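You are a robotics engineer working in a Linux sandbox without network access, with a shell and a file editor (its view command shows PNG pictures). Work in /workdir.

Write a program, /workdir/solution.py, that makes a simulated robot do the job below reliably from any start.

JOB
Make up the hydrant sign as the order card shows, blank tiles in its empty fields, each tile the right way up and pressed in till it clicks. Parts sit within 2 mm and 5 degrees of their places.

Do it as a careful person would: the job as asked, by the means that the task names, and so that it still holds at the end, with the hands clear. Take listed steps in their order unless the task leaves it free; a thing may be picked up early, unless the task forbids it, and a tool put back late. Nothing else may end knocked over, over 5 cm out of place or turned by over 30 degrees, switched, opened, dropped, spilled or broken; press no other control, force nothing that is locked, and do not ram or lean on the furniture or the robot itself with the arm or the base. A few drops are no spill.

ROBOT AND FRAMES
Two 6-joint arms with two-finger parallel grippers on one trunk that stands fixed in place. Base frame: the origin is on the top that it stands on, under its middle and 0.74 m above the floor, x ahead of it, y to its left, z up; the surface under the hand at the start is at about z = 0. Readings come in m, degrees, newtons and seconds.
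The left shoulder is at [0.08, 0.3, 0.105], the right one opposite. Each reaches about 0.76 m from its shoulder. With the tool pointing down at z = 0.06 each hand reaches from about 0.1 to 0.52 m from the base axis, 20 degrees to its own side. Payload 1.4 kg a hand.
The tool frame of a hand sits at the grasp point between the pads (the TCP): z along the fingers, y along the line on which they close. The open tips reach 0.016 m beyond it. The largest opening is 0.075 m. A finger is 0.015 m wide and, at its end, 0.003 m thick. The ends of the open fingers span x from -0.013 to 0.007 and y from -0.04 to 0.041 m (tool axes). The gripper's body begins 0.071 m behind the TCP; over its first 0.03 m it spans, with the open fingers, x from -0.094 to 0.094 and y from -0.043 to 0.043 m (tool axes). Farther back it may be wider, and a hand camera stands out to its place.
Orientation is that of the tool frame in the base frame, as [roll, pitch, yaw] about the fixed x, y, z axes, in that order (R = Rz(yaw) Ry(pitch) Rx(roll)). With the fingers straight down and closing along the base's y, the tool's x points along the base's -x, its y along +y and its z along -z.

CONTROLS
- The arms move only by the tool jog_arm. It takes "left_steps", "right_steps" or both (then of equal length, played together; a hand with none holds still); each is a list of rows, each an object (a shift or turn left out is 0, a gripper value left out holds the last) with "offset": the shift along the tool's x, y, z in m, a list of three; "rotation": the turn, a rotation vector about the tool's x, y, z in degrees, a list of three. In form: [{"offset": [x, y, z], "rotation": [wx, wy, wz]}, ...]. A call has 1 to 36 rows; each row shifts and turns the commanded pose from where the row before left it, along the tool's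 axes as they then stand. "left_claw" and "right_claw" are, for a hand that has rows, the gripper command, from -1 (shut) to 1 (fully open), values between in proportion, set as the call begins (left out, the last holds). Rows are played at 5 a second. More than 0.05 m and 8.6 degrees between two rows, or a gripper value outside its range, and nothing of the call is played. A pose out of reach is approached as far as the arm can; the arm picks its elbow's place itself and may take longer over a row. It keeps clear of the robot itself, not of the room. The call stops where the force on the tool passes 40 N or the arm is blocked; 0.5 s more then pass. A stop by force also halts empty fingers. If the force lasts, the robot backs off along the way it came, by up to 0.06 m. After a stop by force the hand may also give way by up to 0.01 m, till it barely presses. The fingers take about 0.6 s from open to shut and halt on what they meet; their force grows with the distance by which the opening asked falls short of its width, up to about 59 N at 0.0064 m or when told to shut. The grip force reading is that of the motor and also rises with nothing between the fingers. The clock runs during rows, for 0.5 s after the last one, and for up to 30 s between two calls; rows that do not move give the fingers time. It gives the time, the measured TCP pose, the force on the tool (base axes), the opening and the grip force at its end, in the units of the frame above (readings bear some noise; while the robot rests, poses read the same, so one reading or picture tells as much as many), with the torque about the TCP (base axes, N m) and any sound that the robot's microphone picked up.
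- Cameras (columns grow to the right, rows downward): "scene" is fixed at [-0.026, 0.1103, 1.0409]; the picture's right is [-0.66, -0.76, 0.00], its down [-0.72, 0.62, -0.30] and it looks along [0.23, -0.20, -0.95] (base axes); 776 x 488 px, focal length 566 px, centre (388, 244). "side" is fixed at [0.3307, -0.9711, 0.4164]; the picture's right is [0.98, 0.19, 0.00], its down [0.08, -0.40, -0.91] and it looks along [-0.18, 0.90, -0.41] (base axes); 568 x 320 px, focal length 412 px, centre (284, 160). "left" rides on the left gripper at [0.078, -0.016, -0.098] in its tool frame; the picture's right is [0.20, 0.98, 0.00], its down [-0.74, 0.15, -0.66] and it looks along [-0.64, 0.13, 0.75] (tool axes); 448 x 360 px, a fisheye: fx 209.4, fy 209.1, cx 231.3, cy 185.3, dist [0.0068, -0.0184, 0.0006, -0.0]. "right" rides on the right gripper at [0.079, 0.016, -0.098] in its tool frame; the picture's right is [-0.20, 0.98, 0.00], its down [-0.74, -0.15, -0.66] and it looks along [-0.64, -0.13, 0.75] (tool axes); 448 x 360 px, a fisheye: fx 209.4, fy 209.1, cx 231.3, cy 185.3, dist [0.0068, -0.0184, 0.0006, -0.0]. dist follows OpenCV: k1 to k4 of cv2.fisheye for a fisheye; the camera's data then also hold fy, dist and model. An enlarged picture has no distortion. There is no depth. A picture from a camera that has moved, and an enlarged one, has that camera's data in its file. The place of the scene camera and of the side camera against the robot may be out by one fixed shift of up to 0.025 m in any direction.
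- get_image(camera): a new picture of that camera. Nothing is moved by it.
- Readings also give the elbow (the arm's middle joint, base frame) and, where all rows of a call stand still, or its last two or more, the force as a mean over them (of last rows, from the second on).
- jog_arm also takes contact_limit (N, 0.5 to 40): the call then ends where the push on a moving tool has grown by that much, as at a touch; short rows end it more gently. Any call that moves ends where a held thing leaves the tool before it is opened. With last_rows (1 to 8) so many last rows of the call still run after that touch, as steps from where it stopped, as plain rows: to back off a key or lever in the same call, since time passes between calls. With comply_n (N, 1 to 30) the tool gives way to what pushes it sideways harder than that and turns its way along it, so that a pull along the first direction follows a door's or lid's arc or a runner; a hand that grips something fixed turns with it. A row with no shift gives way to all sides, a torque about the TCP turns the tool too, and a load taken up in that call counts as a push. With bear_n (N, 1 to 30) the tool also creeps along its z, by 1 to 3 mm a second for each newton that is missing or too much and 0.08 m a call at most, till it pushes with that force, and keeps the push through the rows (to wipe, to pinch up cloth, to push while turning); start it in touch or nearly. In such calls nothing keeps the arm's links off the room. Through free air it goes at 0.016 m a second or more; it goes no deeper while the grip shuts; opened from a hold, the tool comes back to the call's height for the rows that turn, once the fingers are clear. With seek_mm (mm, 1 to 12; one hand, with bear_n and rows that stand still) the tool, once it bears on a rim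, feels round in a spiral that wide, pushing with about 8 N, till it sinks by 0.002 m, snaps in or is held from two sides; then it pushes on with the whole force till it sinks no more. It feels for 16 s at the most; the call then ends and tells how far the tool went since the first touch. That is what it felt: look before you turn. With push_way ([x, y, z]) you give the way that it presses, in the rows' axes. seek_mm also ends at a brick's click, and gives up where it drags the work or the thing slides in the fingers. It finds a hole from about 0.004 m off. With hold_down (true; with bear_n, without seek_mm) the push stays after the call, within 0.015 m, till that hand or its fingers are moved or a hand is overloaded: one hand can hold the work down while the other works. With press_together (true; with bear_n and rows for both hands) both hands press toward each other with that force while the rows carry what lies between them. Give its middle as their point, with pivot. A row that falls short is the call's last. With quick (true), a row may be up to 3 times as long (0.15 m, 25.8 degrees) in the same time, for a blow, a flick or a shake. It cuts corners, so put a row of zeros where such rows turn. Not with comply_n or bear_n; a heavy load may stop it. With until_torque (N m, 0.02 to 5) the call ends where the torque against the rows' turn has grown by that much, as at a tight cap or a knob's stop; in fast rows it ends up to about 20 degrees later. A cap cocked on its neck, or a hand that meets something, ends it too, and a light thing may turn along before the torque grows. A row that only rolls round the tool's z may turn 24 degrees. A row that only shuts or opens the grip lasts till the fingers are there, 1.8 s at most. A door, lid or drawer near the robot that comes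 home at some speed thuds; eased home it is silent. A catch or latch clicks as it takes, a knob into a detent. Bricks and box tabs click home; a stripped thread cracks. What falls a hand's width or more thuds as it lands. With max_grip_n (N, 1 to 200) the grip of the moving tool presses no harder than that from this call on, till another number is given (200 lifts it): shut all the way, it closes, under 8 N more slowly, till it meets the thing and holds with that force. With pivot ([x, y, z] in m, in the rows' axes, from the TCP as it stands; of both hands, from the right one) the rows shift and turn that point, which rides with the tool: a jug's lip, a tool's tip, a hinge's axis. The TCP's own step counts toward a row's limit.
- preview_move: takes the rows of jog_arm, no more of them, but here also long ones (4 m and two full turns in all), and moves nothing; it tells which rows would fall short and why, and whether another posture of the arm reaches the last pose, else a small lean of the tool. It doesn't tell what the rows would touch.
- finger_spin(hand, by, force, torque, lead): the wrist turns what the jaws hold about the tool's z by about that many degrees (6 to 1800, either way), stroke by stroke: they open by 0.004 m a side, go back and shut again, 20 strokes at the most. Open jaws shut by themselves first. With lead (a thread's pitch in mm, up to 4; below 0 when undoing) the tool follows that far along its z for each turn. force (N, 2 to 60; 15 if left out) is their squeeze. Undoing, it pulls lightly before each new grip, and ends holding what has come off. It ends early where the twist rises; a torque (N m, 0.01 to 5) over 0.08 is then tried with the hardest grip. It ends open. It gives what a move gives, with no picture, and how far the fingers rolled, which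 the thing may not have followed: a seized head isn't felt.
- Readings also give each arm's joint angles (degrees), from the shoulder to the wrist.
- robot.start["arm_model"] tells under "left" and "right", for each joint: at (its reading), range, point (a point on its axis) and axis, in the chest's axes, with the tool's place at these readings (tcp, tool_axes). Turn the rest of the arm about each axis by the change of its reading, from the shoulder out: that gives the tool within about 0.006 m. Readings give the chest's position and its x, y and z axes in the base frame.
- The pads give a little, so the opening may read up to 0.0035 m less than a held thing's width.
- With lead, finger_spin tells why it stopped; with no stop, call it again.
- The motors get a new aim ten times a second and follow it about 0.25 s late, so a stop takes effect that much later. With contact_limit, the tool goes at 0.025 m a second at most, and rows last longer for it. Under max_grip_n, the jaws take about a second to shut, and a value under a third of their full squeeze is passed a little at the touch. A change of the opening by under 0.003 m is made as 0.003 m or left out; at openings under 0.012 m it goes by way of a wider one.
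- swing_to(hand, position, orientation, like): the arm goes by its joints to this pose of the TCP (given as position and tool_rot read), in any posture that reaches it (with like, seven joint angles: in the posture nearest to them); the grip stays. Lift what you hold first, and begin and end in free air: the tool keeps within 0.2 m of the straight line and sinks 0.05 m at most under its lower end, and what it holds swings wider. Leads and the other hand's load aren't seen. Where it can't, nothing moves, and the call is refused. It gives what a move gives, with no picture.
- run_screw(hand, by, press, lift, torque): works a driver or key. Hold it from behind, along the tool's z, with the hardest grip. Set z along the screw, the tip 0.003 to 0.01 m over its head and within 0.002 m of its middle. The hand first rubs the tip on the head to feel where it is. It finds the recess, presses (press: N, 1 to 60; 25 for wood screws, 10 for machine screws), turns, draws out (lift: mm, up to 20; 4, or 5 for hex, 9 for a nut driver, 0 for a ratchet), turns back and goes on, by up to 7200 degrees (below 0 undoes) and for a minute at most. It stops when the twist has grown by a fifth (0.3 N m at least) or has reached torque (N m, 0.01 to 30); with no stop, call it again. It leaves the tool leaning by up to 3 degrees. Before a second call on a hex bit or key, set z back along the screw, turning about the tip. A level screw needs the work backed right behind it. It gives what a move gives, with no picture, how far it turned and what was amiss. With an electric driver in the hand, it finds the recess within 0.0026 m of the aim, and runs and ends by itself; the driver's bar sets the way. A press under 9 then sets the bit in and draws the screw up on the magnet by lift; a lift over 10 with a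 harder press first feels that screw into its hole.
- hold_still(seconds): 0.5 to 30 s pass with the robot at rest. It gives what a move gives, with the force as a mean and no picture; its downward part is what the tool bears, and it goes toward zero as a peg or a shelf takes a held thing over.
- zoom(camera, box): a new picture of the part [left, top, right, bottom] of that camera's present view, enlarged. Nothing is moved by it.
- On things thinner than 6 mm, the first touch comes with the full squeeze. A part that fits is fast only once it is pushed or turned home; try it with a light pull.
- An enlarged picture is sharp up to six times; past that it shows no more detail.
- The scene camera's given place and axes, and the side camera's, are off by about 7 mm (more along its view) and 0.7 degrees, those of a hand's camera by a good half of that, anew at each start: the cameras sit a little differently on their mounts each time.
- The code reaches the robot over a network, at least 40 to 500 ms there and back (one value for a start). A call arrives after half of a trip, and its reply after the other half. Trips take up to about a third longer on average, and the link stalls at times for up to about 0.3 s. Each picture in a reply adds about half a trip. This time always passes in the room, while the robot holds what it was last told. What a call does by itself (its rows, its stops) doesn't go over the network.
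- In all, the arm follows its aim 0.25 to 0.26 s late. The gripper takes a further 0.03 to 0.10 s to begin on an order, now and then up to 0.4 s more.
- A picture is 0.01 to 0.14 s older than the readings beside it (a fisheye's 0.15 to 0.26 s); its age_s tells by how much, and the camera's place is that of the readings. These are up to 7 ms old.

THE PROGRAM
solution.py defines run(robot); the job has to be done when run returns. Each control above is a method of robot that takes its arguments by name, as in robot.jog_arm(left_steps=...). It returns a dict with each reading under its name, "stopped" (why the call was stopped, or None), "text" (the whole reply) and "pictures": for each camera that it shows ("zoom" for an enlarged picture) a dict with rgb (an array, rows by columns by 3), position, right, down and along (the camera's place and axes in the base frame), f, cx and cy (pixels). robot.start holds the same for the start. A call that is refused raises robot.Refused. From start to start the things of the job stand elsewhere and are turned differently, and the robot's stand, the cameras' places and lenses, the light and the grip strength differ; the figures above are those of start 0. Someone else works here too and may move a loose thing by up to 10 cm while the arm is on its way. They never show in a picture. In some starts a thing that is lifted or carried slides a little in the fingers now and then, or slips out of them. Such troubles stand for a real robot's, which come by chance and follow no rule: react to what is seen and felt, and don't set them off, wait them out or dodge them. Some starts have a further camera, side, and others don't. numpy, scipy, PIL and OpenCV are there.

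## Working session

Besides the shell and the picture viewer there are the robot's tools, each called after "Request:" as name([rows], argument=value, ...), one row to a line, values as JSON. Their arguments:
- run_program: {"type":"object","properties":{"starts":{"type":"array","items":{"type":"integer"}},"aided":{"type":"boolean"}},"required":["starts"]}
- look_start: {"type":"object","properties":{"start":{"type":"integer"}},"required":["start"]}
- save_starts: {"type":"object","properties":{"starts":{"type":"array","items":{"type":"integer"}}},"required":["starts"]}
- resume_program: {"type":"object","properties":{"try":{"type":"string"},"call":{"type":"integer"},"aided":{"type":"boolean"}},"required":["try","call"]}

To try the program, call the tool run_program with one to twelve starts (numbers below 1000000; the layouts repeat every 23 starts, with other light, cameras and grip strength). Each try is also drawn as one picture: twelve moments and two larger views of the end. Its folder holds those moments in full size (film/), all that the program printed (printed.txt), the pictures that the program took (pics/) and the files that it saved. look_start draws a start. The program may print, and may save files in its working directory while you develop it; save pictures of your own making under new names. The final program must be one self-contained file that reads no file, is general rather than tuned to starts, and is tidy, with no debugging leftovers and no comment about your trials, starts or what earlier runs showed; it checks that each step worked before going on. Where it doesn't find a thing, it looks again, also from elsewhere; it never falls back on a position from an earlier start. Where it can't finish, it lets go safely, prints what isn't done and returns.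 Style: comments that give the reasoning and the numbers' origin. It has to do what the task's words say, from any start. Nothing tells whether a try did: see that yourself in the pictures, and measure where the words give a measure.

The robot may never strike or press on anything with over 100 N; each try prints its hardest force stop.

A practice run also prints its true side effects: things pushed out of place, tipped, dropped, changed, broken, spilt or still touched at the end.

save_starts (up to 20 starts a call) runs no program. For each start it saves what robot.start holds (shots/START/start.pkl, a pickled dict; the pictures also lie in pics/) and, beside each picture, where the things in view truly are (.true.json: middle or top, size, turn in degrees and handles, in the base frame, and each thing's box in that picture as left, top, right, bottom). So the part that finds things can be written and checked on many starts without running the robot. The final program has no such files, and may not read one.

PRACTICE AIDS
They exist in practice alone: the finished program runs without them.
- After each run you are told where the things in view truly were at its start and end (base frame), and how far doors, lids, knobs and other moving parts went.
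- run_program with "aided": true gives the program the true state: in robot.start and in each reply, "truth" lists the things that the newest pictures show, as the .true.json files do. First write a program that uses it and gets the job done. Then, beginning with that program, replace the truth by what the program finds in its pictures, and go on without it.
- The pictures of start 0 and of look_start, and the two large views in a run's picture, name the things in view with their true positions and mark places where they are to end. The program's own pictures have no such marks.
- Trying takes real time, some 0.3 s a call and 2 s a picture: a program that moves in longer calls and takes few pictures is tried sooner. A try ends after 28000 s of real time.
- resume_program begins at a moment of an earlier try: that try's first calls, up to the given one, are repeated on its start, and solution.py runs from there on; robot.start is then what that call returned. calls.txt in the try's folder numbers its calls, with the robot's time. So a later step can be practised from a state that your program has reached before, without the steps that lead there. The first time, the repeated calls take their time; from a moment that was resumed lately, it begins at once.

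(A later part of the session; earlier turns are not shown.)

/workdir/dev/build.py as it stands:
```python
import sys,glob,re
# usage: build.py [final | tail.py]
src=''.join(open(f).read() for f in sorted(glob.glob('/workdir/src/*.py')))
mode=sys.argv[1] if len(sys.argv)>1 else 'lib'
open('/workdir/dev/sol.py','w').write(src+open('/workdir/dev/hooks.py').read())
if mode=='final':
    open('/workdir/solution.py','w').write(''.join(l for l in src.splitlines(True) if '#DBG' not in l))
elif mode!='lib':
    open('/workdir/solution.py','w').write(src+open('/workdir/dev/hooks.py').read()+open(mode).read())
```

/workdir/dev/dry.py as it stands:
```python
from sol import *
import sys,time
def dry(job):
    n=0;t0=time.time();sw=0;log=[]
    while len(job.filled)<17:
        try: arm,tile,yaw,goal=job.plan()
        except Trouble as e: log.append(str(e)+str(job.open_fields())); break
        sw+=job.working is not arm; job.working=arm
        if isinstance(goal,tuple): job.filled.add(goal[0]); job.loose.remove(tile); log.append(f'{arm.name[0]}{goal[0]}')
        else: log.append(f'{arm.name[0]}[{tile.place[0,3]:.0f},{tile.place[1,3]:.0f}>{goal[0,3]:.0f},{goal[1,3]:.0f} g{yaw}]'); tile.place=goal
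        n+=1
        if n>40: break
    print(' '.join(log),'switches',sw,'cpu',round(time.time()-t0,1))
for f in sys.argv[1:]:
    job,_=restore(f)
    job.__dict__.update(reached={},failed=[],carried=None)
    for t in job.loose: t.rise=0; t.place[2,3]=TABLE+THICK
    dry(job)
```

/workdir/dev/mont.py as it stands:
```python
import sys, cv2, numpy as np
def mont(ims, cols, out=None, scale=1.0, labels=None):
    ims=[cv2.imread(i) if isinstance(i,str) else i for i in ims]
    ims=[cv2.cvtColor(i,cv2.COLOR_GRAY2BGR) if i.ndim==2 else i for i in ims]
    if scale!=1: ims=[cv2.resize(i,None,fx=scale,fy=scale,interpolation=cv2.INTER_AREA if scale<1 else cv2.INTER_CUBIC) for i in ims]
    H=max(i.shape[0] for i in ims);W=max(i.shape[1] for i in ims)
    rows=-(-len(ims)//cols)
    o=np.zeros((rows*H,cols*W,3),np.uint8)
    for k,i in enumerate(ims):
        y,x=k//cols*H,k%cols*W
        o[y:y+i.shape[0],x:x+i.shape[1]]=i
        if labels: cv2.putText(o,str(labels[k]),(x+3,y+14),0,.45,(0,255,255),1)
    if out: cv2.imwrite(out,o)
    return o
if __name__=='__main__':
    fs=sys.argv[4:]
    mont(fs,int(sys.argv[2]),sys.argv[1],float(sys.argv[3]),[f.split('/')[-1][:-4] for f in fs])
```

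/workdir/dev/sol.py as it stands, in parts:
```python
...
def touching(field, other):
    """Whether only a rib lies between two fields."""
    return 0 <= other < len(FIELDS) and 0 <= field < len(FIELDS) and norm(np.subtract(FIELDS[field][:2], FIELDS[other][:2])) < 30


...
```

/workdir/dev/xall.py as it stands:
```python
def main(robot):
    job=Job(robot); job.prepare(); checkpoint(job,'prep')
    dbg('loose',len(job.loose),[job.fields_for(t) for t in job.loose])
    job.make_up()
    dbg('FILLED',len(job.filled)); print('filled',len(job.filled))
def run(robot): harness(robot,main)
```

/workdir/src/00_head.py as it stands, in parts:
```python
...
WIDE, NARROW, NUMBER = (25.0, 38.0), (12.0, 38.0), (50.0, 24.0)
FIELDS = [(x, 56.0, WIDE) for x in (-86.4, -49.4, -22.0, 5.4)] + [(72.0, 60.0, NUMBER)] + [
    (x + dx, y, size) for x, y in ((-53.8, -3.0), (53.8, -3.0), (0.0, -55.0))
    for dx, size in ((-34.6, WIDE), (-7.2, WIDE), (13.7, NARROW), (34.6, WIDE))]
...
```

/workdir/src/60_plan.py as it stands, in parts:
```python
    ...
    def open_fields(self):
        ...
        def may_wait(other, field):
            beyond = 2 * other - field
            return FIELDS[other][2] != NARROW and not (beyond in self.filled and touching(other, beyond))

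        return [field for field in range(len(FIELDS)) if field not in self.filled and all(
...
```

```bash
cd /workdir && python3 - <<'E'
p='/workdir/src/60_plan.py'; s=open(p).read()
s=s.replace('''            return FIELDS[other][2] != NARROW and not (beyond in self.filled and touching(other, beyond))
''','''            hemmed = touching(other, beyond) and (beyond in self.filled or FIELDS[beyond][2] == NARROW)
            return FIELDS[other][2] != NARROW and not hemmed
''')
open(p,'w').write(s)
E
python3 dev/build.py dev/xall.py; python3 dev/dry.py runs/010_start3/c0089_prep.pkl; nproc
```

```text
r11 r7 r10 r8 r[-173,-127>-138,-152 g90] r3 r[183,132>181,129 g270] r2 r[239,-79>102,-151 g90] r[288,99>281,89 g180] r4 l9 l1 l0 l15 l14 l13 l16 l6 r[357,78>102,-151 g0] l5 no tile for an open field is in reach[12] switches 3 cpu 3.4
2
```

Request:
run_program(starts=[3,0,1,5])

```text
start 3: the program ran to its end; ended at 632 s after 347 calls; force stops 0; side effects: none; picture: runs/017_start3/film.png
truly, at the start (base frame, m): letter tile middle [0.238, -0.259, 0.005], turned -117.0 degrees; digit tile middle [0.173, 0.267, 0.005], turned -89.0 degrees; digit tile middle [0.449, -0.203, 0.005], turned -37.0 degrees; digit tile middle [0.19, 0.152, 0.005], turned -111.0 degrees; number tile middle [0.416, -0.308, 0.005], turned -6.0 degrees; digit tile middle [0.396, -0.377, 0.005], turned 51.0 degrees; digit tile middle [0.291, 0.17, 0.005], turned -81.0 degrees; comma tile middle [0.35, 0.309, 0.005], turned -83.0 degrees; digit tile middle [0.327, -0.256, 0.005], turned -88.0 degrees; blank tile middle [0.345, -0.206, 0.005], turned -95.0 degrees; blank tile middle [0.405, 0.228, 0.005], turned -72.0 degrees; narrow blank tile middle [0.15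, -0.186, 0.005], turned -166.0 degrees; blank tile middle [0.169, 0.208, 0.005], turned -54.0 degrees; blank tile middle [0.447, 0.163, 0.005], turned -128.0 degrees; digit tile middle [0.318, 0.263, 0.005], turned -105.0 degrees; comma tile middle [0.198, -0.425, 0.005], turned 34.0 degrees
truly, at the end (base frame, m): letter tile middle [0.165, -0.123, 0.005], turned 90.0 degrees; digit tile middle [0.173, 0.267, 0.005], turned -89.0 degrees; digit tile middle [0.374, 0.002, 0.017], turned -89.0 degrees; digit tile middle [0.169, 0.116, 0.005], turned 90.0 degrees; number tile middle [0.416, -0.308, 0.005], turned -6.0 degrees; digit tile middle [0.396, -0.377, 0.005], turned 51.0 degrees; digit tile middle [0.291, 0.17, 0.005], turned -81.0 degrees; comma tile middle [0.35, 0.309, 0.005], turned -83.0 degrees; digit tile middle [0.315, -0.001, 0.017], turned -90.0 degrees; blank tile middle [0.315, -0.067, 0.017], turned 90.0 degrees; blank tile middle [0.315, -0.039, 0.017], turned 89.0 degrees; narrow blank tile middle [0.315, -0.088, 0.017], turned -89.0 degrees; blank tile middle [0.169, 0.208, 0.005], turned -54.0 degrees; blank tile middle [0.447, 0.163, 0.005], turned -128.0 degrees; digit tile middle [0.318, 0.263, 0.005], turned -105.0 degrees; comma tile middle [0.315, 0.02, 0.017], turned -90.0 degrees
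Traceback (most recent call last):
  File "solution.py", line 1207, in step
    self.take(arm, tile, place, yaw)
    ~~~~~~~~~^^^^^^^^^^^^^^^^^^^^^^^
  File "solution.py", line 986, in take
    raise Trouble("the fingers do not settle beside a tile")
<run_path>.Trouble: the fingers do not settle beside a tile

During handling of the above exception, another exception occurred:

Traceback (most recent call last):
  File "solution.py", line 790, in park
    self.travel(arm, np.r_[np.clip(arm.aim[0], -60, 20), FOLDED[1:]])
    ~~~~~~~~~~~^^^^^^^^^^^^^^^^^^^^^^^^^^^^^^^^^^^^^^^^^^^^^^^^^^^^^^
  File "solution.py", line 775, in travel
    raise Trouble(f"the {arm.name} arm fell short on its way")
<run_path>.Trouble: the left arm fell short on its way

start 0: the program ran to its end; ended at 551 s after 358 calls; force stops 0; side effects: none; picture: runs/017_start0/film.png
truly, at the start (base frame, m): letter tile middle [0.227, -0.402, 0.005], turned -122.0 degrees; digit tile middle [0.286, 0.223, 0.005], turned -123.0 degrees; digit tile middle [0.422, -0.304, 0.005], turned 138.0 degrees; digit tile middle [0.239, 0.068, 0.005], turned -87.0 degrees; number tile middle [0.434, -0.367, 0.005], turned -141.0 degrees; digit tile middle [0.343, -0.495, 0.005], turned 63.0 degrees; digit tile middle [0.305, 0.08, 0.005], turned -82.0 degrees; comma tile middle [0.35, 0.312, 0.005], turned -173.0 degrees; digit tile middle [0.343, -0.407, 0.005], turned -96.0 degrees; blank tile middle [0.275, -0.35, 0.005], turned -74.0 degrees; blank tile middle [0.391, 0.128, 0.005], turned -103.0 degrees; narrow blank tile middle [0.117, -0.221, 0.005], turned 65.0 degrees; blank tile middle [0.15, 0.069, 0.005], turned -55.0 degrees; blank tile middle [0.37, 0.21, 0.005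], turned -76.0 degrees; digit tile middle [0.25, 0.163, 0.005], turned -57.0 degrees; comma tile middle [0.108, -0.514, 0.005], turned -169.0 degrees
truly, at the end (base frame, m): letter tile middle [0.374, -0.034, 0.017], turned -90.0 degrees; digit tile middle [0.286, 0.223, 0.005], turned -123.0 degrees; digit tile middle [0.374, -0.098, 0.017], turned -90.0 degrees; digit tile middle [0.374, -0.125, 0.017], turned -90.0 degrees; number tile middle [0.378, -0.192, 0.017], turned -90.0 degrees; digit tile middle [0.374, -0.071, 0.017], turned -90.0 degrees; digit tile middle [0.305, 0.08, 0.005], turned -82.0 degrees; comma tile middle [0.195, 0.13, 0.005], turned -45.0 degrees; digit tile middle [0.343, -0.407, 0.005], turned -96.0 degrees; blank tile middle [0.275, -0.35, 0.005], turned -74.0 degrees; blank tile middle [0.391, 0.128, 0.005], turned -103.0 degrees; narrow blank tile middle [0.117, -0.221, 0.005], turned 65.0 degrees; blank tile middle [0.15, 0.069, 0.005], turned -55.0 degrees; blank tile middle [0.37, 0.21, 0.005], turned -76.0 degrees; digit tile middle [0.25, 0.163, 0.005], turned -57.0 degrees; comma tile middle [0.108, -0.514, 0.005], turned -169.0 degrees
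filled 5

start 1: the program ran to its end; ended at 909 s after 516 calls; force stops 0; side effects: none; picture: runs/017_start1/film.png
truly, at the start (base frame, m): letter tile middle [0.149, -0.446, 0.005], turned -62.0 degrees; digit tile middle [0.273, 0.129, 0.005], turned -54.0 degrees; digit tile middle [0.404, -0.417, 0.005], turned 162.0 degrees; digit tile middle [0.141, -0.085, 0.005], turned -121.0 degrees; number tile middle [0.43, -0.521, 0.005], turned 99.0 degrees; digit tile middle [0.309, -0.534, 0.005], turned 38.0 degrees; digit tile middle [0.326, -0.024, 0.005], turned -97.0 degrees; comma tile middle [0.13, -0.007, 0.005], turned -88.0 degrees; digit tile middle [0.246, -0.425, 0.005], turned -108.0 degrees; blank tile middle [0.314, -0.415, 0.005], turned -66.0 degrees; blank tile middle [0.481, 0.026, 0.005], turned -109.0 degrees; narrow blank tile middle [0.151, -0.289, 0.005], turned 157.0 degrees; blank tile middle [0.213, -0.051, 0.005], turned -68.0 degrees; blank tile middle [0.424, 0.118, 0.005], turned -95.0 degrees; digit tile middle [0.252, 0.018, 0.005], turned -115.0 degrees; comma tile middle [0.145, -0.563, 0.005], turned 37.0 degrees
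truly, at the end (base frame, m): letter tile middle [0.374, -0.134, 0.017], turned -90.0 degrees; digit tile middle [0.311, -0.035, 0.005], turned -90.0 degrees; digit tile middle [0.404, -0.417, 0.005], turned 162.0 degrees; digit tile middle [0.141, -0.085, 0.005], turned -121.0 degrees; number tile middle [0.378, -0.292, 0.017], turned -90.0 degrees; digit tile middle [0.374, -0.171, 0.017], turned -90.0 degrees; digit tile middle [0.315, -0.159, 0.017], turned -91.0 degrees; comma tile middle [0.264, -0.202, 0.02], turned -75.0 degrees; digit tile middle [0.315, -0.201, 0.017], turned -90.0 degrees; blank tile middle [0.314, -0.415, 0.005], turned -66.0 degrees; blank tile middle [0.481, 0.026, 0.005], turned -109.0 degrees; narrow blank tile middle [0.151, -0.289, 0.005], turned 157.0 degrees; blank tile middle [0.213, -0.051, 0.005], turned -68.0 degrees; blank tile middle [0.424, 0.118, 0.005], turned -95.0 degrees; digit tile middle [0.252, 0.018, 0.005], turned -115.0 degrees; comma tile middle [0.315, -0.18, 0.017], turned -90.0 degrees
filled 6

start 5: the program ran to its end; ended at 515 s after 298 calls; force stops 0; side effects: none; picture: runs/017_start5/film.png
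truly, at the start (base frame, m): letter tile middle [0.087, -0.141, 0.005], turned 157.0 degrees; digit tile middle [0.302, 0.272, 0.005], turned -104.0 degrees; digit tile middle [0.421, -0.223, 0.005], turned -50.0 degrees; digit tile middle [0.19, 0.164, 0.005], turned -76.0 degrees; number tile middle [0.435, -0.289, 0.005], turned -163.0 degrees; digit tile middle [0.399, -0.394, 0.005], turned 31.0 degrees; digit tile middle [0.325, 0.173, 0.005], turned -88.0 degrees; digit tile middle [0.303, -0.31, 0.005], turned -113.0 degrees; blank tile middle [0.278, -0.238, 0.005], turned -128.0 degrees; blank tile middle [0.456, 0.22, 0.005], turned -71.0 degrees; narrow blank tile middle [0.188, -0.236, 0.005], turned -12.0 degrees; blank tile middle [0.142, 0.219, 0.005], turned -103.0 degrees; blank tile middle [0.281, 0.325, 0.005], turned -92.0 degrees; digit tile middle [0.385, 0.252, 0.005], turned -109.0 degrees; comma tile middle [0.301, -0.374, 0.005], turned -156.0 degrees; digit tile middle [0.426, 0.154, 0.005], turned -111.0 degrees
truly, at the end (base frame, m): letter tile middle [0.087, -0.141, 0.005], turned 157.0 degrees; digit tile middle [0.249, 0.198, 0.005], turned -85.0 degrees; digit tile middle [0.421, -0.223, 0.005], turned -50.0 degrees; digit tile middle [0.19, 0.164, 0.005], turned -76.0 degrees; number tile middle [0.435, -0.289, 0.005], turned -163.0 degrees; digit tile middle [0.399, -0.394, 0.005], turned 31.0 degrees; digit tile middle [0.325, 0.173, 0.005], turned -88.0 degrees; comma tile middle [0.117, 0.365, 0.005], turned 139.0 degrees; digit tile middle [0.303, -0.31, 0.005], turned -113.0 degrees; blank tile middle [0.278, -0.238, 0.005], turned -128.0 degrees; blank tile middle [0.456, 0.22, 0.005], turned -71.0 degrees; narrow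 blank tile middle [0.188, -0.236, 0.005], turned -12.0 degrees; blank tile middle [0.142, 0.219, 0.005], turned -103.0 degrees; blank tile middle [0.281, 0.325, 0.005], turned -92.0 degrees; digit tile middle [0.385, 0.252, 0.005], turned -109.0 degrees; comma tile middle [0.167, 0.017, 0.005], turned -90.0 degrees
filled 0
```

```bash
cd /workdir; for s in 3 0 1 5; do echo == $s; grep -E "TROUBLE|SHORT|PLAN|loose|flat|touch|stopped|real" runs/017_start$s/out.txt | cut -c1-200 | sed 's/  */ /g'; done
```

```text
== 3
[89 127s] loose 18 [[(9, 0), (9, 180), (10, 0), (10, 180), (12, 0), (12, 180), (13, 0), (13, 180)], [(9, 0), (9, 180), (10, 0), (10, 180), (12, 0), (12, 180), (13, 0), (13, 180)], [(1, 0), (5, 0)], [(
[89 127s] PLAN right (12.0, 38.0) [ 165.55 -167.67 -7.3 -0. -0. 103.9 ] 180 (11, 180)
[104 156s] flat 11 [ 1.87 2.05 2.96 0.3 0.12 -0.18]
[108 166s] flat 11 [-0.44 -0.61 -0. -0.48 0.86 -0.23]
[113 173s] touch [-1.9 -0.23 1.59]
[116 179s] PLAN right (12.0, 38.0) [ 404.06 -120.42 -7.3 0. 0. 123.68] 0 (7, 0)
[133 221s] flat 7 [1.13 2.48 2.16 0.49 0.09 0.35]
[137 231s] flat 7 [-1.2 -0.45 0.15 -0.78 0.97 -0.49]
[142 239s] touch [-1.04 -0.68 1.59]
[147 248s] PLAN right (25.0, 38.0) [185.87 26.58 -7.3 0. 0. 174.63] 0 (10, 0)
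[168 293s] flat 10 [-0.22 0.22 0.18 -0.19 0.47 0.15]
[173 301s] touch [-1.35 0.81 1.58]
[177 307s] PLAN right (25.0, 38.0) [235.89 8.5 -7.3 -0. -0. 1.79] 0 (8, 0)
[192 332s] flat 8 [-1.23 0.3 -0.04 -0. -0.56 -0.01]
[197 340s] touch [-0.5 -1.3 1.57]
[201 347s] PLAN right (25.0, 38.0) [-172.33 -127.37 -7.3 0. -0. 158.74] 90 [-138.97 -151.59 -7.3 0. 0. 0. ]
[216 379s] PLAN right (25.0, 38.0) [-137.21 -152.55 -7.3 0. 0. -0.2 ] 0 (3, 0)
[220 385s] PLAN right (25.0, 38.0) [183.17 131.14 -7.3 0. -0. 53.37] 270 [181.01 128.43 -7.3 0. 0. -45. ]
[235 415s] PLAN right (25.0, 38.0) [181.3 128.34 -7.3 0. 0. -44.71] 0 (2, 0)
[254 446s] flat 2 [-0.33 0.3 0.08 0.07 0.23 0.22]
[259 454s] touch [-1.07 -0.11 1.37]
[263 461s] PLAN right (25.0, 38.0) [238.79 -79.82 -7.3 -0. -0. 152.62] 90 [ 101.03 -151.58 -7.3 0. 0. 0. ]
[279 498s] PLAN right (50.0, 24.0) [287.19 98.2 -7.3 -0. -0. 84.34] 180 [281.01 88.43 -7.3 0. 0. 0. ]
[279 498s] TROUBLE no clear way for the right arm
[293 512s] PLAN left (25.0, 38.0) [-247.48 86.91 -7.3 0. -0. 18.07] 0 (9, 180)
[310 561s] flat 9 [ 0.7 0.15 0.26 0.07 0.38 -0.18]
[315 569s] touch [ 0.06 -3.01 1.72]
[318 575s] PLAN left (25.0, 38.0) [-287.03 -144.51 -7.3 0. 0. 1.23] 180 (1, 0)
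[344 625s] TROUBLE the fingers do not settle beside a tile
[346 631s] SHORT [21.28 0.52 91.57 86.92 89.88 -1.52] [ 20. 0. 100. 80. 90. 0.] width: 0.0329
[347 632s] real 435.47 cpu 18.81
== 0
[67 84s] loose 16 [[(9, 0), (9, 180), (10, 0), (10, 180), (12, 0), (12, 180), (13, 0), (13, 180)], [(6, 0)], [(16, 0)], [(9, 0), (9, 180), (10, 0), (10, 180), (12, 0), (12, 180), (13, 0), (13, 180)], 
[67 84s] PLAN right (25.0, 38.0) [183.52 103.89 -7.3 0. -0. 48.27] 180 (2, 180)
[82 118s] flat 2 [-0.45 0.15 0.36 -0.09 0.62 0.3 ]
[87 125s] touch [0.01 0.31 1.45]
[91 131s] PLAN right (50.0, 24.0) [246.73 115.97 -7.3 -0. -0. 128.63] 180 (4, 180)
[106 157s] flat 4 [-0.6 0.3 -0.37 -0.06 0.13 0.3 ]
[111 163s] touch [-0.82 -2.01 1.49]
[115 169s] PLAN right (25.0, 38.0) [282.12 -90.77 -7.3 -0. -0. 147.86] 0 (0, 0)
[120 181s] PLAN right (25.0, 38.0) [282.12 -90.77 -7.3 -0. -0. 147.86] 180 (0, 180)
[135 208s] flat 0 [-0.62 0.15 0.21 0.04 0.56 0.17]
[140 216s] touch [-1.28 0.04 1.51]
[144 222s] PLAN right (25.0, 38.0) [-187.27 -79.2 -7.3 0. 0. 3.41] 0 (3, 0)
[148 226s] PLAN right (25.0, 38.0) [374.1 24.9 -7.3 -0. -0. 152.79] 0 (1, 0)
[165 265s] flat 1 [-0.47 0.22 -0.38 0.21 0.35 0.13]
[170 272s] touch [0.47 0.04 1.46]
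[173 276s] PLAN right (12.0, 38.0) [ 100.69 -200.15 -7.3 -0. 0. 154.91] 180 (11, 0)
[174 279s] SHORT [ 53.29 -16.3 133.09 63.24 90.22 -15.71] [ 56.47 -28.79 140.77 68.51 90.3 -7.89] ut of reach, approached as far as the arm can: row 11 (row 11: the arm would meet the robot's b
[175 280s] TROUBLE the right arm fell short on its way
[189 287s] PLAN right (25.0, 38.0) [-187.28 -79.2 -7.3 0. 0. 3.43] 0 (3, 0)
[194 304s] PLAN right (12.0, 38.0) [ 100.68 -200.17 -7.3 -0. -0. 154.93] 180 (11, 0)
[195 308s] SHORT [ 58.27 -14.91 132.44 62.84 90.18 -11.43] [ 56.49 -28.79 140.77 68.51 90.3 -7.89] of reach, approached as far as the arm can: row 13 (row 13: the arm would meet the robot's bod
[196 309s] TROUBLE the right arm fell short on its way
[210 316s] PLAN left (12.0, 38.0) [-430.97 31.92 -7.3 0. -0. 96.73] 90 [-247.88 -127.23 -7.3 -0. -0. -135. ]
[226 356s] PLAN right (25.0, 38.0) [-187.28 -79.19 -7.3 0. 0. 3.43] 0 (3, 0)
[252 399s] flat 3 [-1.42 0.05 -0.61 0.57 0.07 0.09]
[256 407s] flat 3 [-1.63 -0.56 -0.89 0.18 -0.09 -0.1 ]
[260 416s] flat 3 [-1.72 0.05 -1.11 0.53 -0.26 0.14]
[264 423s] flat 3 [-1.82 -0.53 -1.27 0.24 -0.04 0.01]
[264 423s] TROUBLE a tile does not go into its recess
[284 443s] PLAN right (25.0, 38.0) [186.7 58. -7.3 0. -0. 0.15] 0 (3, 0)
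[300 478s] flat 3 [-1.01 0.08 0.17 0.56 -0.4 0.01]
[305 484s] touch [ 0.6 -1.43 1.44]
[308 489s] PLAN right (12.0, 38.0) [ 100.69 -200.16 -7.3 -0. 0. 154.9 ] 180 (11, 0)
[309 492s] SHORT [ 51.96 -16.62 133.55 63.1 90.22 -17.64] [ 56.47 -28.79 140.77 68.51 90.3 -7.87] out of reach, approached as far as the arm can: row 9 (row 9: the arm would meet the robot's b
[310 493s] TROUBLE the right arm fell short on its way
[324 500s] PLAN right (12.0, 38.0) [ 100.68 -200.16 -7.3 -0. 0. 154.9 ] 180 (11, 0)
[326 514s] SHORT [ 40.99 -20.68 131.27 70.01 90.06 -5.71] [ 56.48 -28.79 140.77 68.51 90.3 -7.87] ut of reach, approached as far as the arm can: row 9 (row 9: the arm would meet the robot's bod
[327 515s] TROUBLE the right arm fell short on its way
[341 522s] PLAN right (12.0, 38.0) [ 100.68 -200.17 -7.3 -0. 0. 154.9 ] 180 (11, 0)
[343 537s] SHORT [ 41.13 -21.07 131.68 69.88 90.15 -6.17] [ 56.48 -28.79 140.77 68.51 90.3 -7.88] of reach, approached as far as the arm can: row 10 (row 10: the arm would meet the robot's bod
[344 538s] TROUBLE the right arm fell short on its way
[358 545s] real 406.3 cpu 36.54
== 1
[79 110s] loose 17 [[(14, 180)], [(2, 180)], [(11, 0), (11, 180)], [(1, 0), (5, 0)], [(9, 0), (9, 180), (10, 0), (10, 180), (12, 0), (12, 180), (13, 0), (13, 180)], [(4, 180)], [(7, 0), (15, 0)], [(9,
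[79 110s] PLAN right (12.0, 38.0) [ 69.29 -166.3 -7.3 0. -0. 66.88] 180 (11, 0)
[80 116s] SHORT [ 6.32 -20.16 135.04 66.38 88.72 -25.28] [ -3.82 -29.78 141.31 69.86 88.74 19.74] out of reach, approached as far as the arm can: row 24 (row 24: the arm would meet the robot's 
[81 118s] TROUBLE the right arm fell short on its way
[94 125s] PLAN right (12.0, 38.0) [ 69.29 -166.31 -7.3 0. -0. 66.92] 180 (11, 0)
[99 143s] PLAN right (25.0, 38.0) [313.08 -8.61 -7.3 0. 0. 128.14] 0 (1, 0)
[115 180s] flat 1 [-1.03 0.34 -0.69 -0.6 0.17 0.02]
[120 187s] touch [-2.41 -1.62 1.59]
[123 192s] PLAN right (50.0, 24.0) [300.88 112.19 -7.3 0. -0. 8.98] 180 (4, 180)
[140 233s] flat 4 [ 0.07 0.24 0.51 -0.47 0.47 0.08]
[145 240s] touch [ 1.57 -0.65 1.66]
[149 247s] PLAN right (12.0, 38.0) [ 342.08 -172.37 -7.3 -0. -0. 127.32] 0 (7, 0)
[174 297s] flat 7 [-0.93 0.1 -0.4 -0.18 0.67 0.2 ]
[179 304s] touch [-0.89 0.41 1.76]
[182 310s] PLAN right (25.0, 38.0) [ 225.28 -168.73 -7.3 0. -0. 28.04] 180 (0, 0)
[198 342s] flat 0 [ 0.79 0.42 0.4 -0.36 0.12 0.14]
[203 350s] touch [ 1.2 -2.21 1.66]
[208 358s] PLAN right (25.0, 38.0) [205.14 -72.01 -7.3 -0. -0. 161.66] 0 (8, 180)
[223 384s] flat 8 [ 0.04 0.36 0.16 0.24 -0.94 -0.04]
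[228 392s] touch [-0.44 -2.57 1.76]
[231 397s] PLAN right (25.0, 38.0) [-195.67 8.37 -7.3 0. -0. 173.07] 180 (6, 180)
[247 429s] flat 6 [-0.46 0.27 0.21 -0.49 0.3 -0. ]
[252 436s] touch [-0.32 1.26 1.74]
[255 442s] PLAN right (12.0, 38.0) [-212.77 -187.84 -7.3 -0. 0. 2.3 ] 0 (15, 0)
[265 458s] * jog_arm {'stopped': 'stopped in row 12 (right hand): the held thing left the tool; the commanded pose is now the measured one', 'stopped in row 12 (right hand)': 'the held thing left t
[266 459s] SHORT [ 21.98 -5.66 124.49 62.78 81.19 -67.46] [ 21.83 -6.32 124.84 63.31 80.99 -67.79] rce: [-0.9, 0.5, 0.4]
[267 460s] TROUBLE the right arm fell short on its way
[280 469s] PLAN left (25.0, 38.0) [-348.04 -44.68 -7.3 -0. 0. 36.4 ] 180 [-325.37 -51.98 -7.3 0. 0. 45. ]
[296 507s] PLAN right (12.0, 38.0) [ 69.28 -166.29 -7.3 0. -0. 66.87] 180 (11, 0)
[305 524s] PLAN right (25.0, 38.0) [-325.73 -52. -7.3 0. 0. 44.99] 0 (5, 0)
[322 556s] flat 5 [-1.54 15.4 -0.17 2.63 0.56 -0.07]
[328 568s] flat 5 [ 0.91 -19.1 3.43 -3.84 0.73 0.16]
[332 576s] flat 5 [-1.9 14.23 -0.76 2.26 0.62 -0.09]
[336 586s] flat 5 [ 1.12 -21.89 3.81 -4.99 0.64 -0.12]
[336 586s] TROUBLE a tile does not go into its recess
[355 607s] PLAN right (12.0, 38.0) [ 69.27 -166.3 -7.3 0. -0. 66.91] 180 (11, 0)
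[360 625s] PLAN right (25.0, 38.0) [-184.31 -7.82 -7.3 0. 0. -0.06] 0 (5, 0)
[375 653s] flat 5 [-1.55 15.09 -0.16 2.47 1.14 -0.14]
[379 663s] flat 5 [ 1.55 -23.38 4.53 -5.17 0.7 -0.32]
[385 674s] flat 5 [-2.13 15.27 -0.96 2.92 0.82 -0.21]
[389 683s] flat 5 [ 1.06 -22.09 3.71 -4.79 0.55 -0.06]
[389 683s] TROUBLE a tile does not go into its recess
[408 704s] PLAN right (12.0, 38.0) [ 69.27 -166.29 -7.3 0. -0. 66.88] 180 (11, 0)
[413 722s] PLAN right (25.0, 38.0) [-184.76 -9.5 -7.3 0. 0. -0.03] 0 (5, 0)
[428 750s] flat 5 [-1.94 15.23 -0.64 2.76 0.85 -0.08]
[432 760s] flat 5 [ 0.63 -19.39 3.11 -4.39 1.03 -0.22]
[436 768s] flat 5 [-2.17 14.52 -1.23 2.46 0.73 -0.29]
[440 778s] flat 5 [ 0.96 -20.26 3.54 -4.82 0.85 -0.18]
[440 778s] TROUBLE a tile does not go into its recess
[459 799s] PLAN right (12.0, 38.0) [ 69.28 -166.3 -7.3 0. -0. 66.91] 180 (11, 0)
[464 817s] PLAN right (25.0, 38.0) [-183.72 -7.7 -7.3 0. 0. 0.22] 0 (5, 0)
[485 852s] flat 5 [-1.64 16.01 -0.63 2.3 1.12 -0.28]
[489 861s] flat 5 [ 1.3 -23.09 4.12 -5.15 1.05 -0.19]
[493 870s] flat 5 [-2.01 11.71 -1.28 1.7 0.67 -0.19]
[497 880s] flat 5 [ 1.09 -22.85 3.74 -4.79 0.91 -0.19]
[497 880s] TROUBLE a tile does not go into its recess
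[516 901s] real 693.92 cpu 44.39
== 5
[88 134s] loose 18 [[(9, 0), (9, 180), (10, 0), (10, 180), (12, 0), (12, 180), (13, 0), (13, 180)], [(9, 0), (9, 180), (10, 0), (10, 180), (12, 0), (12, 180), (13, 0), (13, 180)], [(7, 180), (15, 180)
[88 134s] PLAN right (12.0, 38.0) [353.84 -17.43 -7.3 -0. 0. 114.59] 180 (7, 180)
[107 169s] flat 7 [-1.73 -0.03 -0.3 -0.33 0.43 0.21]
[111 179s] flat 7 [-1.55 -0.56 -0.05 -0.72 1. 0.04]
[115 189s] flat 7 [-1.57 0. -0.07 -0.43 0.57 0.09]
[119 199s] flat 7 [-1.57 -0.59 0.03 -0.77 1.04 -0.05]
[119 199s] TROUBLE a tile does not go into its recess
[138 222s] PLAN left (25.0, 38.0) [-291.7 -16.4 -7.3 0. -0. 166.43] 0 (1, 180)
[160 270s] TROUBLE the hand's camera does not make out the sign
[179 296s] PLAN left (12.0, 38.0) [-384.88 -200.99 -7.3 0. 0. 48.9 ] 0 (7, 180)
[181 317s] SHORT [-64.85 -32.05 137.16 75.46 88.21 47.16] [-80.7 -40.23 143.92 77.25 87.69 59.16] ght_width: 0.046
[182 318s] TROUBLE the left arm fell short on its way
[195 326s] PLAN left (25.0, 38.0) [-208.95 -71.32 -7.3 -0. -0. 1.77] 0 (1, 180)
[213 367s] TROUBLE a tile has shifted in the fingers
[232 388s] PLAN left (25.0, 38.0) [-214.02 -71.02 -7.3 -0. -0. 2.02] 0 (1, 180)
[246 424s] TROUBLE a tile has shifted in the fingers
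[265 446s] PLAN left (25.0, 38.0) [-215.43 -72.6 -7.3 -0. 0. 174.82] 180 (1, 0)
[279 481s] TROUBLE a tile has shifted in the fingers
[298 507s] real 373.71 cpu 36.55
```

```bash
cd /workdir && python3 dev/mont.py view/a.png 6 0.65 $(ls runs/017_start1/o0{26,31,32}*.jpg | grep -v survey | tail -6) $(ls runs/017_start5/o0{158,159,16,21,24}*.jpg 2>/dev/null| grep -v survey | tail -12); sed -n '/^\[30[5-9]/,/^\[323/p' runs/017_start1/out.txt | grep -v creep | cut -c1-200 | sed 's/  */ /g' | tail -12;  sed -n '/^\[150/,/^\[161/p;/^\[205/,/^\[214/p' runs/017_start5/out.txt | grep -v creep| cut -c1-200 | sed 's/  */ /g'; grep "cal \[" runs/017_start5/out.txt | sed -n '8p;16p' | cut -c1-200
```

```text
[305 524s] PLAN right (25.0, 38.0) [-325.73 -52. -7.3 0. 0. 44.99] 0 (5, 0)
[309 534s] seen 1.0 [-0.97 4.08 5.84 0.01 0.03 0.64] 0.01 rise 0.15
[311 538s] near 0.0 0.64 place [-329.89 -50.35 -1.43 0. 0.07 45.65] off [0.71 1.19 1.19 0.23 0.08 0.12]
[314 542s] held 0.7 36.7 [ -0.73 0.12 -12.95 0.08 0.96 0.11] moved [-0.03 0.12 0.14 0.08 1.04 0.11]
[318 548s] locate 1.0 0 [ 2.72 0.92 -4.86 -0.03 -0.07 0.29] F [-0.61 0.09 0.7 ]
[318 548s] held 0.87 36.7 [ -0.86 0.14 -13.01 0.08 0.97 0.08] moved [-0.13 0.02 -0.07 0. 0.01 -0.03]
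[318 548s] hover [-2.79 1.89 -5.38 -0.38 -0.27 -0.02]
[320 551s] locate 1.0 0 [ 3.29 0.99 -5.2 -0.03 -0.05 0.28] F [-0.89 0.42 0.22]
[320 551s] held 0.9 36.7 [ -1.02 0.27 -13.19 0.12 0.98 0.14] moved [-0.16 0.13 -0.19 0.04 0.01 0.06]
[320 551s] hover [-0.14 -0.03 -1.94 -0.19 -0.16 0.13]
[322 556s] locate 0.98 0 [ 3.27 1.08 -4.81 -0.1 0.03 0.02] F [-1.2 0.59 3.2 ]
[322 556s] flat 5 [-1.54 15.4 -0.17 2.63 0.56 -0.07]
[151 255s] near 10.0 0.76 place [-287.65 -12.69 -13.97 -0.11 -0.06 166.93] off [-0.42 2.2 9.53 0.3 -0.09 0.28]
[153 257s] near 0.0 0.7 place [-286.72 -12.44 -14.35 -0.1 -0.09 166.87] off [-0.34 2.36 -0.16 0.39 0.02 -0.1 ]
[156 262s] held 0.64 37.4 [ -0.26 -0. -11.71 -0.04 -1.75 -0.05] moved [-0.6 -0. 0.01 -0.04 -1.73 -0.05]
[160 270s] locate 0.58 6 [ 1.63 -1.49 -0.83 -0.06 0.3 0.16] F [0.15 0.2 0.22]
[160 270s] TROUBLE the hand's camera does not make out the sign
[160 270s] checkpoint trouble
[164 282s] put [-2. -3.58 -3.08 -0.94 0.84 -0.11] [ 0.24 -0.02 0.13]
[179 296s] PLAN left (12.0, 38.0) [-384.88 -200.99 -7.3 0. 0. 48.9 ] 0 (7, 180)
[181 317s] SHORT [-64.85 -32.05 137.16 75.46 88.21 47.16] [-80.7 -40.23 143.92 77.25 87.69 59.16] ght_width: 0.046
right_grip_force: 0.0
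right_joint angles: [-120.0, 9.8, 0.0, 95.1, 74.9, 90.0, 0.0]
right_elbow: [0.0269, -0.3562, 0.365]
left joints allow a turn about the tool's z of: [50.0, 0.0]
chest position: [0.0, -0.0001, 0.105]
chest axes: [[1.0, 0.0, 0.0], [0.0, 1.0, 0.0], [0.0, 0.0, 1.0]]
[182 318s] TROUBLE the left arm fell short on its way
[182 318s] checkpoint trouble
[195 326s] PLAN left (25.0, 38.0) [-208.95 -71.32 -7.3 -0. -0. 1.77] 0 (1, 180)
[200 347s] seen 1.0 [-4.95 -1.28 -7.46 -0. 0.02 0.01] 0.02 rise -0.17
[202 351s] near 0.0 0.68 place [-214.37 -70.98 -16.09 -0.02 0.06 2.26] off [-1.79 -2. 1.34 -0.43 0.28 -0.42]
[204 354s] near 10.0 0.77 place [-214.04 -71.37 -15.76 -0.04 0.11 2.1 ] off [-2.4 0.73 9.69 0.06 -0.01 0.38]
[206 356s] near 0.0 0.71 place [-213.35 -71.42 -15.82 -0.06 0.16 1.95] off [-2.86 -0.81 -0.56 0.01 -0.1 0.08]
[206 356s] near 0.0 0.71 place [-213.35 -71.42 -15.82 -0.06 0.16 1.95] off [-2.86 -0.81 -0.56 0.01 -0.1 0.08]
[208 359s] near 10.0 0.79 place [-213.46 -71.55 -15.71 -0.07 0.21 1.89] off [-1.66 0.2 9.63 0.15 -0.04 0.13]
[208 359s] near 10.0 0.79 place [-213.46 -71.55 -15.71 -0.07 0.21 1.89] off [-1.66 0.2 9.63 0.15 -0.04 0.13]
[210 362s] near 0.0 0.71 place [-213.73 -71.44 -15.9 -0.09 0.26 1.99] off [-1.39 -0.8 0.08 0.08 -0.03 -0.47]
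[210 362s] near 0.0 0.71 place [-213.73 -71.44 -15.9 -0.09 0.26 1.99] off [-1.39 -0.8 0.08 0.08 -0.03 -0.47]
[213 367s] held 0.29 37.2 [ 1.79 0. -12.23 0.13 0.08 0.22] moved [ 0.4 0. -0.25 0.13 0.05 0.22]
[213 367s] held 0.29 37.2 [ 1.79 0. -12.23 0.13 0.08 0.22] moved [ 0.4 0. -0.25 0.13 0.05 0.22]
[213 367s] TROUBLE a tile has shifted in the fingers
[213 367s] TROUBLE a tile has shifted in the fingers
[213 367s] checkpoint trouble
[213 367s] checkpoint trouble
[217 374s] put [-3.62 -2.57 -2.72 -0.79 1.04 0. ] [0.17 0.44 0.12]
[217 374s] put [-3.62 -2.57 -2.72 -0.79 1.04 0. ] [0.17 0.44 0.12]
[232 388s] PLAN left (25.0, 38.0) [-214.02 -71.02 -7.3 -0. -0. 2.02] 0 (1, 180)
[232 388s] PLAN left (25.0, 38.0) [-214.02 -71.02 -7.3 -0. -0. 2.02] 0 (1, 180)
[237 410s] seen 1.0 [-4.97 -1.27 -7.51 -0. 0.02 -0.12] 0.02 rise -0.15
[237 410s] seen 1.0 [-4.97 -1.27 -7.51 -0. 0.02 -0.12] 0.02 rise -0.15
[239 414s] near 0.0 0.67 place [-219.51 -70.82 -16.13 -0.02 0.05 2.41] off [-0.96 -1.34 1.88 -0.16 0.15 -0.59]
[239 414s] near 0.0 0.67 place [-219.51 -70.82 -16.13 -0.02 0.05 2.41] off [-0.96 -1.34 1.88 -0.16 0.15 -0.59]
[241 417s] near 10.0 0.78 place [-218.99 -70.99 -15.71 -0.04 0.1 2.15] off [-3.02 0.44 10.29 0.06 0.06 0.47]
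[241 417s] near 10.0 0.78 place [-218.99 -70.99 -15.71 -0.04 0.1 2.15] off [-3.02 0.44 10.29 0.06 0.06 0.47]
[243 419s] near 0.0 0.66 place [-218.59 -71.18 -16.04 -0.06 0.15 2.12] off [-1.2 -1.29 0.34 -0.01 0.09 -0.1 ]
[243 419s] near 0.0 0.66 place [-218.59 -71.18 -16.04 -0.06 0.15 2.12] off [-1.2 -1.29 0.34 -0.01 0.09 -0.1 ]
[246 424s] held 0.37 37.2 [ 1.78 0. -12.57 0.16 0.27 0.28] moved [ 0.59 0. -0.33 0.16 0.36 0.28]
[246 424s] held 0.37 37.2 [ 1.78 0. -12.57 0.16 0.27 0.28] moved [ 0.59 0. -0.33 0.16 0.36 0.28]
[246 424s] TROUBLE a tile has shifted in the fingers
[246 424s] TROUBLE a tile has shifted in the fingers
[246 424s] checkpoint trouble
[246 424s] checkpoint trouble
[250 432s] put [-3.31 -4.4 -2.83 -0.77 0.94 -0.04] [-0.01 -0.08 0.41]
[250 432s] put [-3.31 -4.4 -2.83 -0.77 0.94 -0.04] [-0.01 -0.08 0.41]
[265 446s] PLAN left (25.0, 38.0) [-215.43 -72.6 -7.3 -0. 0. 174.82] 180 (1, 0)
[265 446s] PLAN left (25.0, 38.0) [-215.43 -72.6 -7.3 -0. 0. 174.82] 180 (1, 0)
[270 466s] seen 1.0 [ 5.11 1.33 -7.65 0.01 -0.02 -0.04] 0.02 rise 0.17
[270 466s] seen 1.0 [ 5.11 1.33 -7.65 0.01 -0.02 -0.04] 0.02 rise 0.17
[272 471s] near 0.0 0.68 place [-221.01 -71.79 -15.97 0.09 0.03 175.23] off [ 1.2 0.76 1.25 -0.19 -0.03 -0.4 ]
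[272 471s] near 0.0 0.68 place [-221.01 -71.79 -15.97 0.09 0.03 175.23] off [ 1.2 0.76 1.25 -0.19 -0.03 -0.4 ]
[274 474s] near 10.0 0.79 place [-220.62 -71.97 -15.65 0.17 0.05 175.1 ] off [ 2.26 -1.38 11.23 -0.31 0.07 0.6 ]
[274 474s] near 10.0 0.79 place [-220.62 -71.97 -15.65 0.17 0.05 175.1 ] off [ 2.26 -1.38 11.23 -0.31 0.07 0.6 ]
[276 476s] near 0.0 0.69 place [-219.93 -72.45 -15.87 0.24 0.08 174.96] off [ 1.84 1.02 0.74 0.08 -0.07 -0.35]
[276 476s] near 0.0 0.69 place [-219.93 -72.45 -15.87 0.24 0.08 174.96] off [ 1.84 1.02 0.74 0.08 -0.07 -0.35]
[279 481s] held 0.25 37.2 [ 2.36 0. -12.86 -0.27 0.2 -179.79] moved [-0.53 -0. -0.22 -0.13 -0.24 0.21]
[279 481s] held 0.25 37.2 [ 2.36 0. -12.86 -0.27 0.2 -179.79] moved [-0.53 -0. -0.22 -0.13 -0.24 0.21]
[279 481s] TROUBLE a tile has shifted in the fingers
[279 481s] TROUBLE a tile has shifted in the fingers
[279 481s] checkpoint trouble
[279 481s] checkpoint trouble
[283 493s] put [ 0.59 -0.58 -2.11 -0.45 -0.24 0.2 ] [-0.4 0.1 0.38]
[283 493s] put [ 0.59 -0.58 -2.11 -0.45 -0.24 0.2 ] [-0.4 0.1 0.38]
[298 507s] FILLED 0
[298 507s] FILLED 0
[298 507s] real 373.71 cpu 36.55
[298 507s] real 373.71 cpu 36.55
[55 83s] left cal [ -1.71  -0.17   0.94   2.31   0.92  -1.25  -0.95  10.46  -0.09   0.83  -0.97 322.99 -11.66  25.76 -88.13] rms 2.26
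[88 134s] right cal [  0.35   0.57   0.61   1.43  -0.5    3.89  -5.43   4.13   0.14  -0.1    0.72 315.99 -22.25  15.12 -90.55] rms 1.12
```

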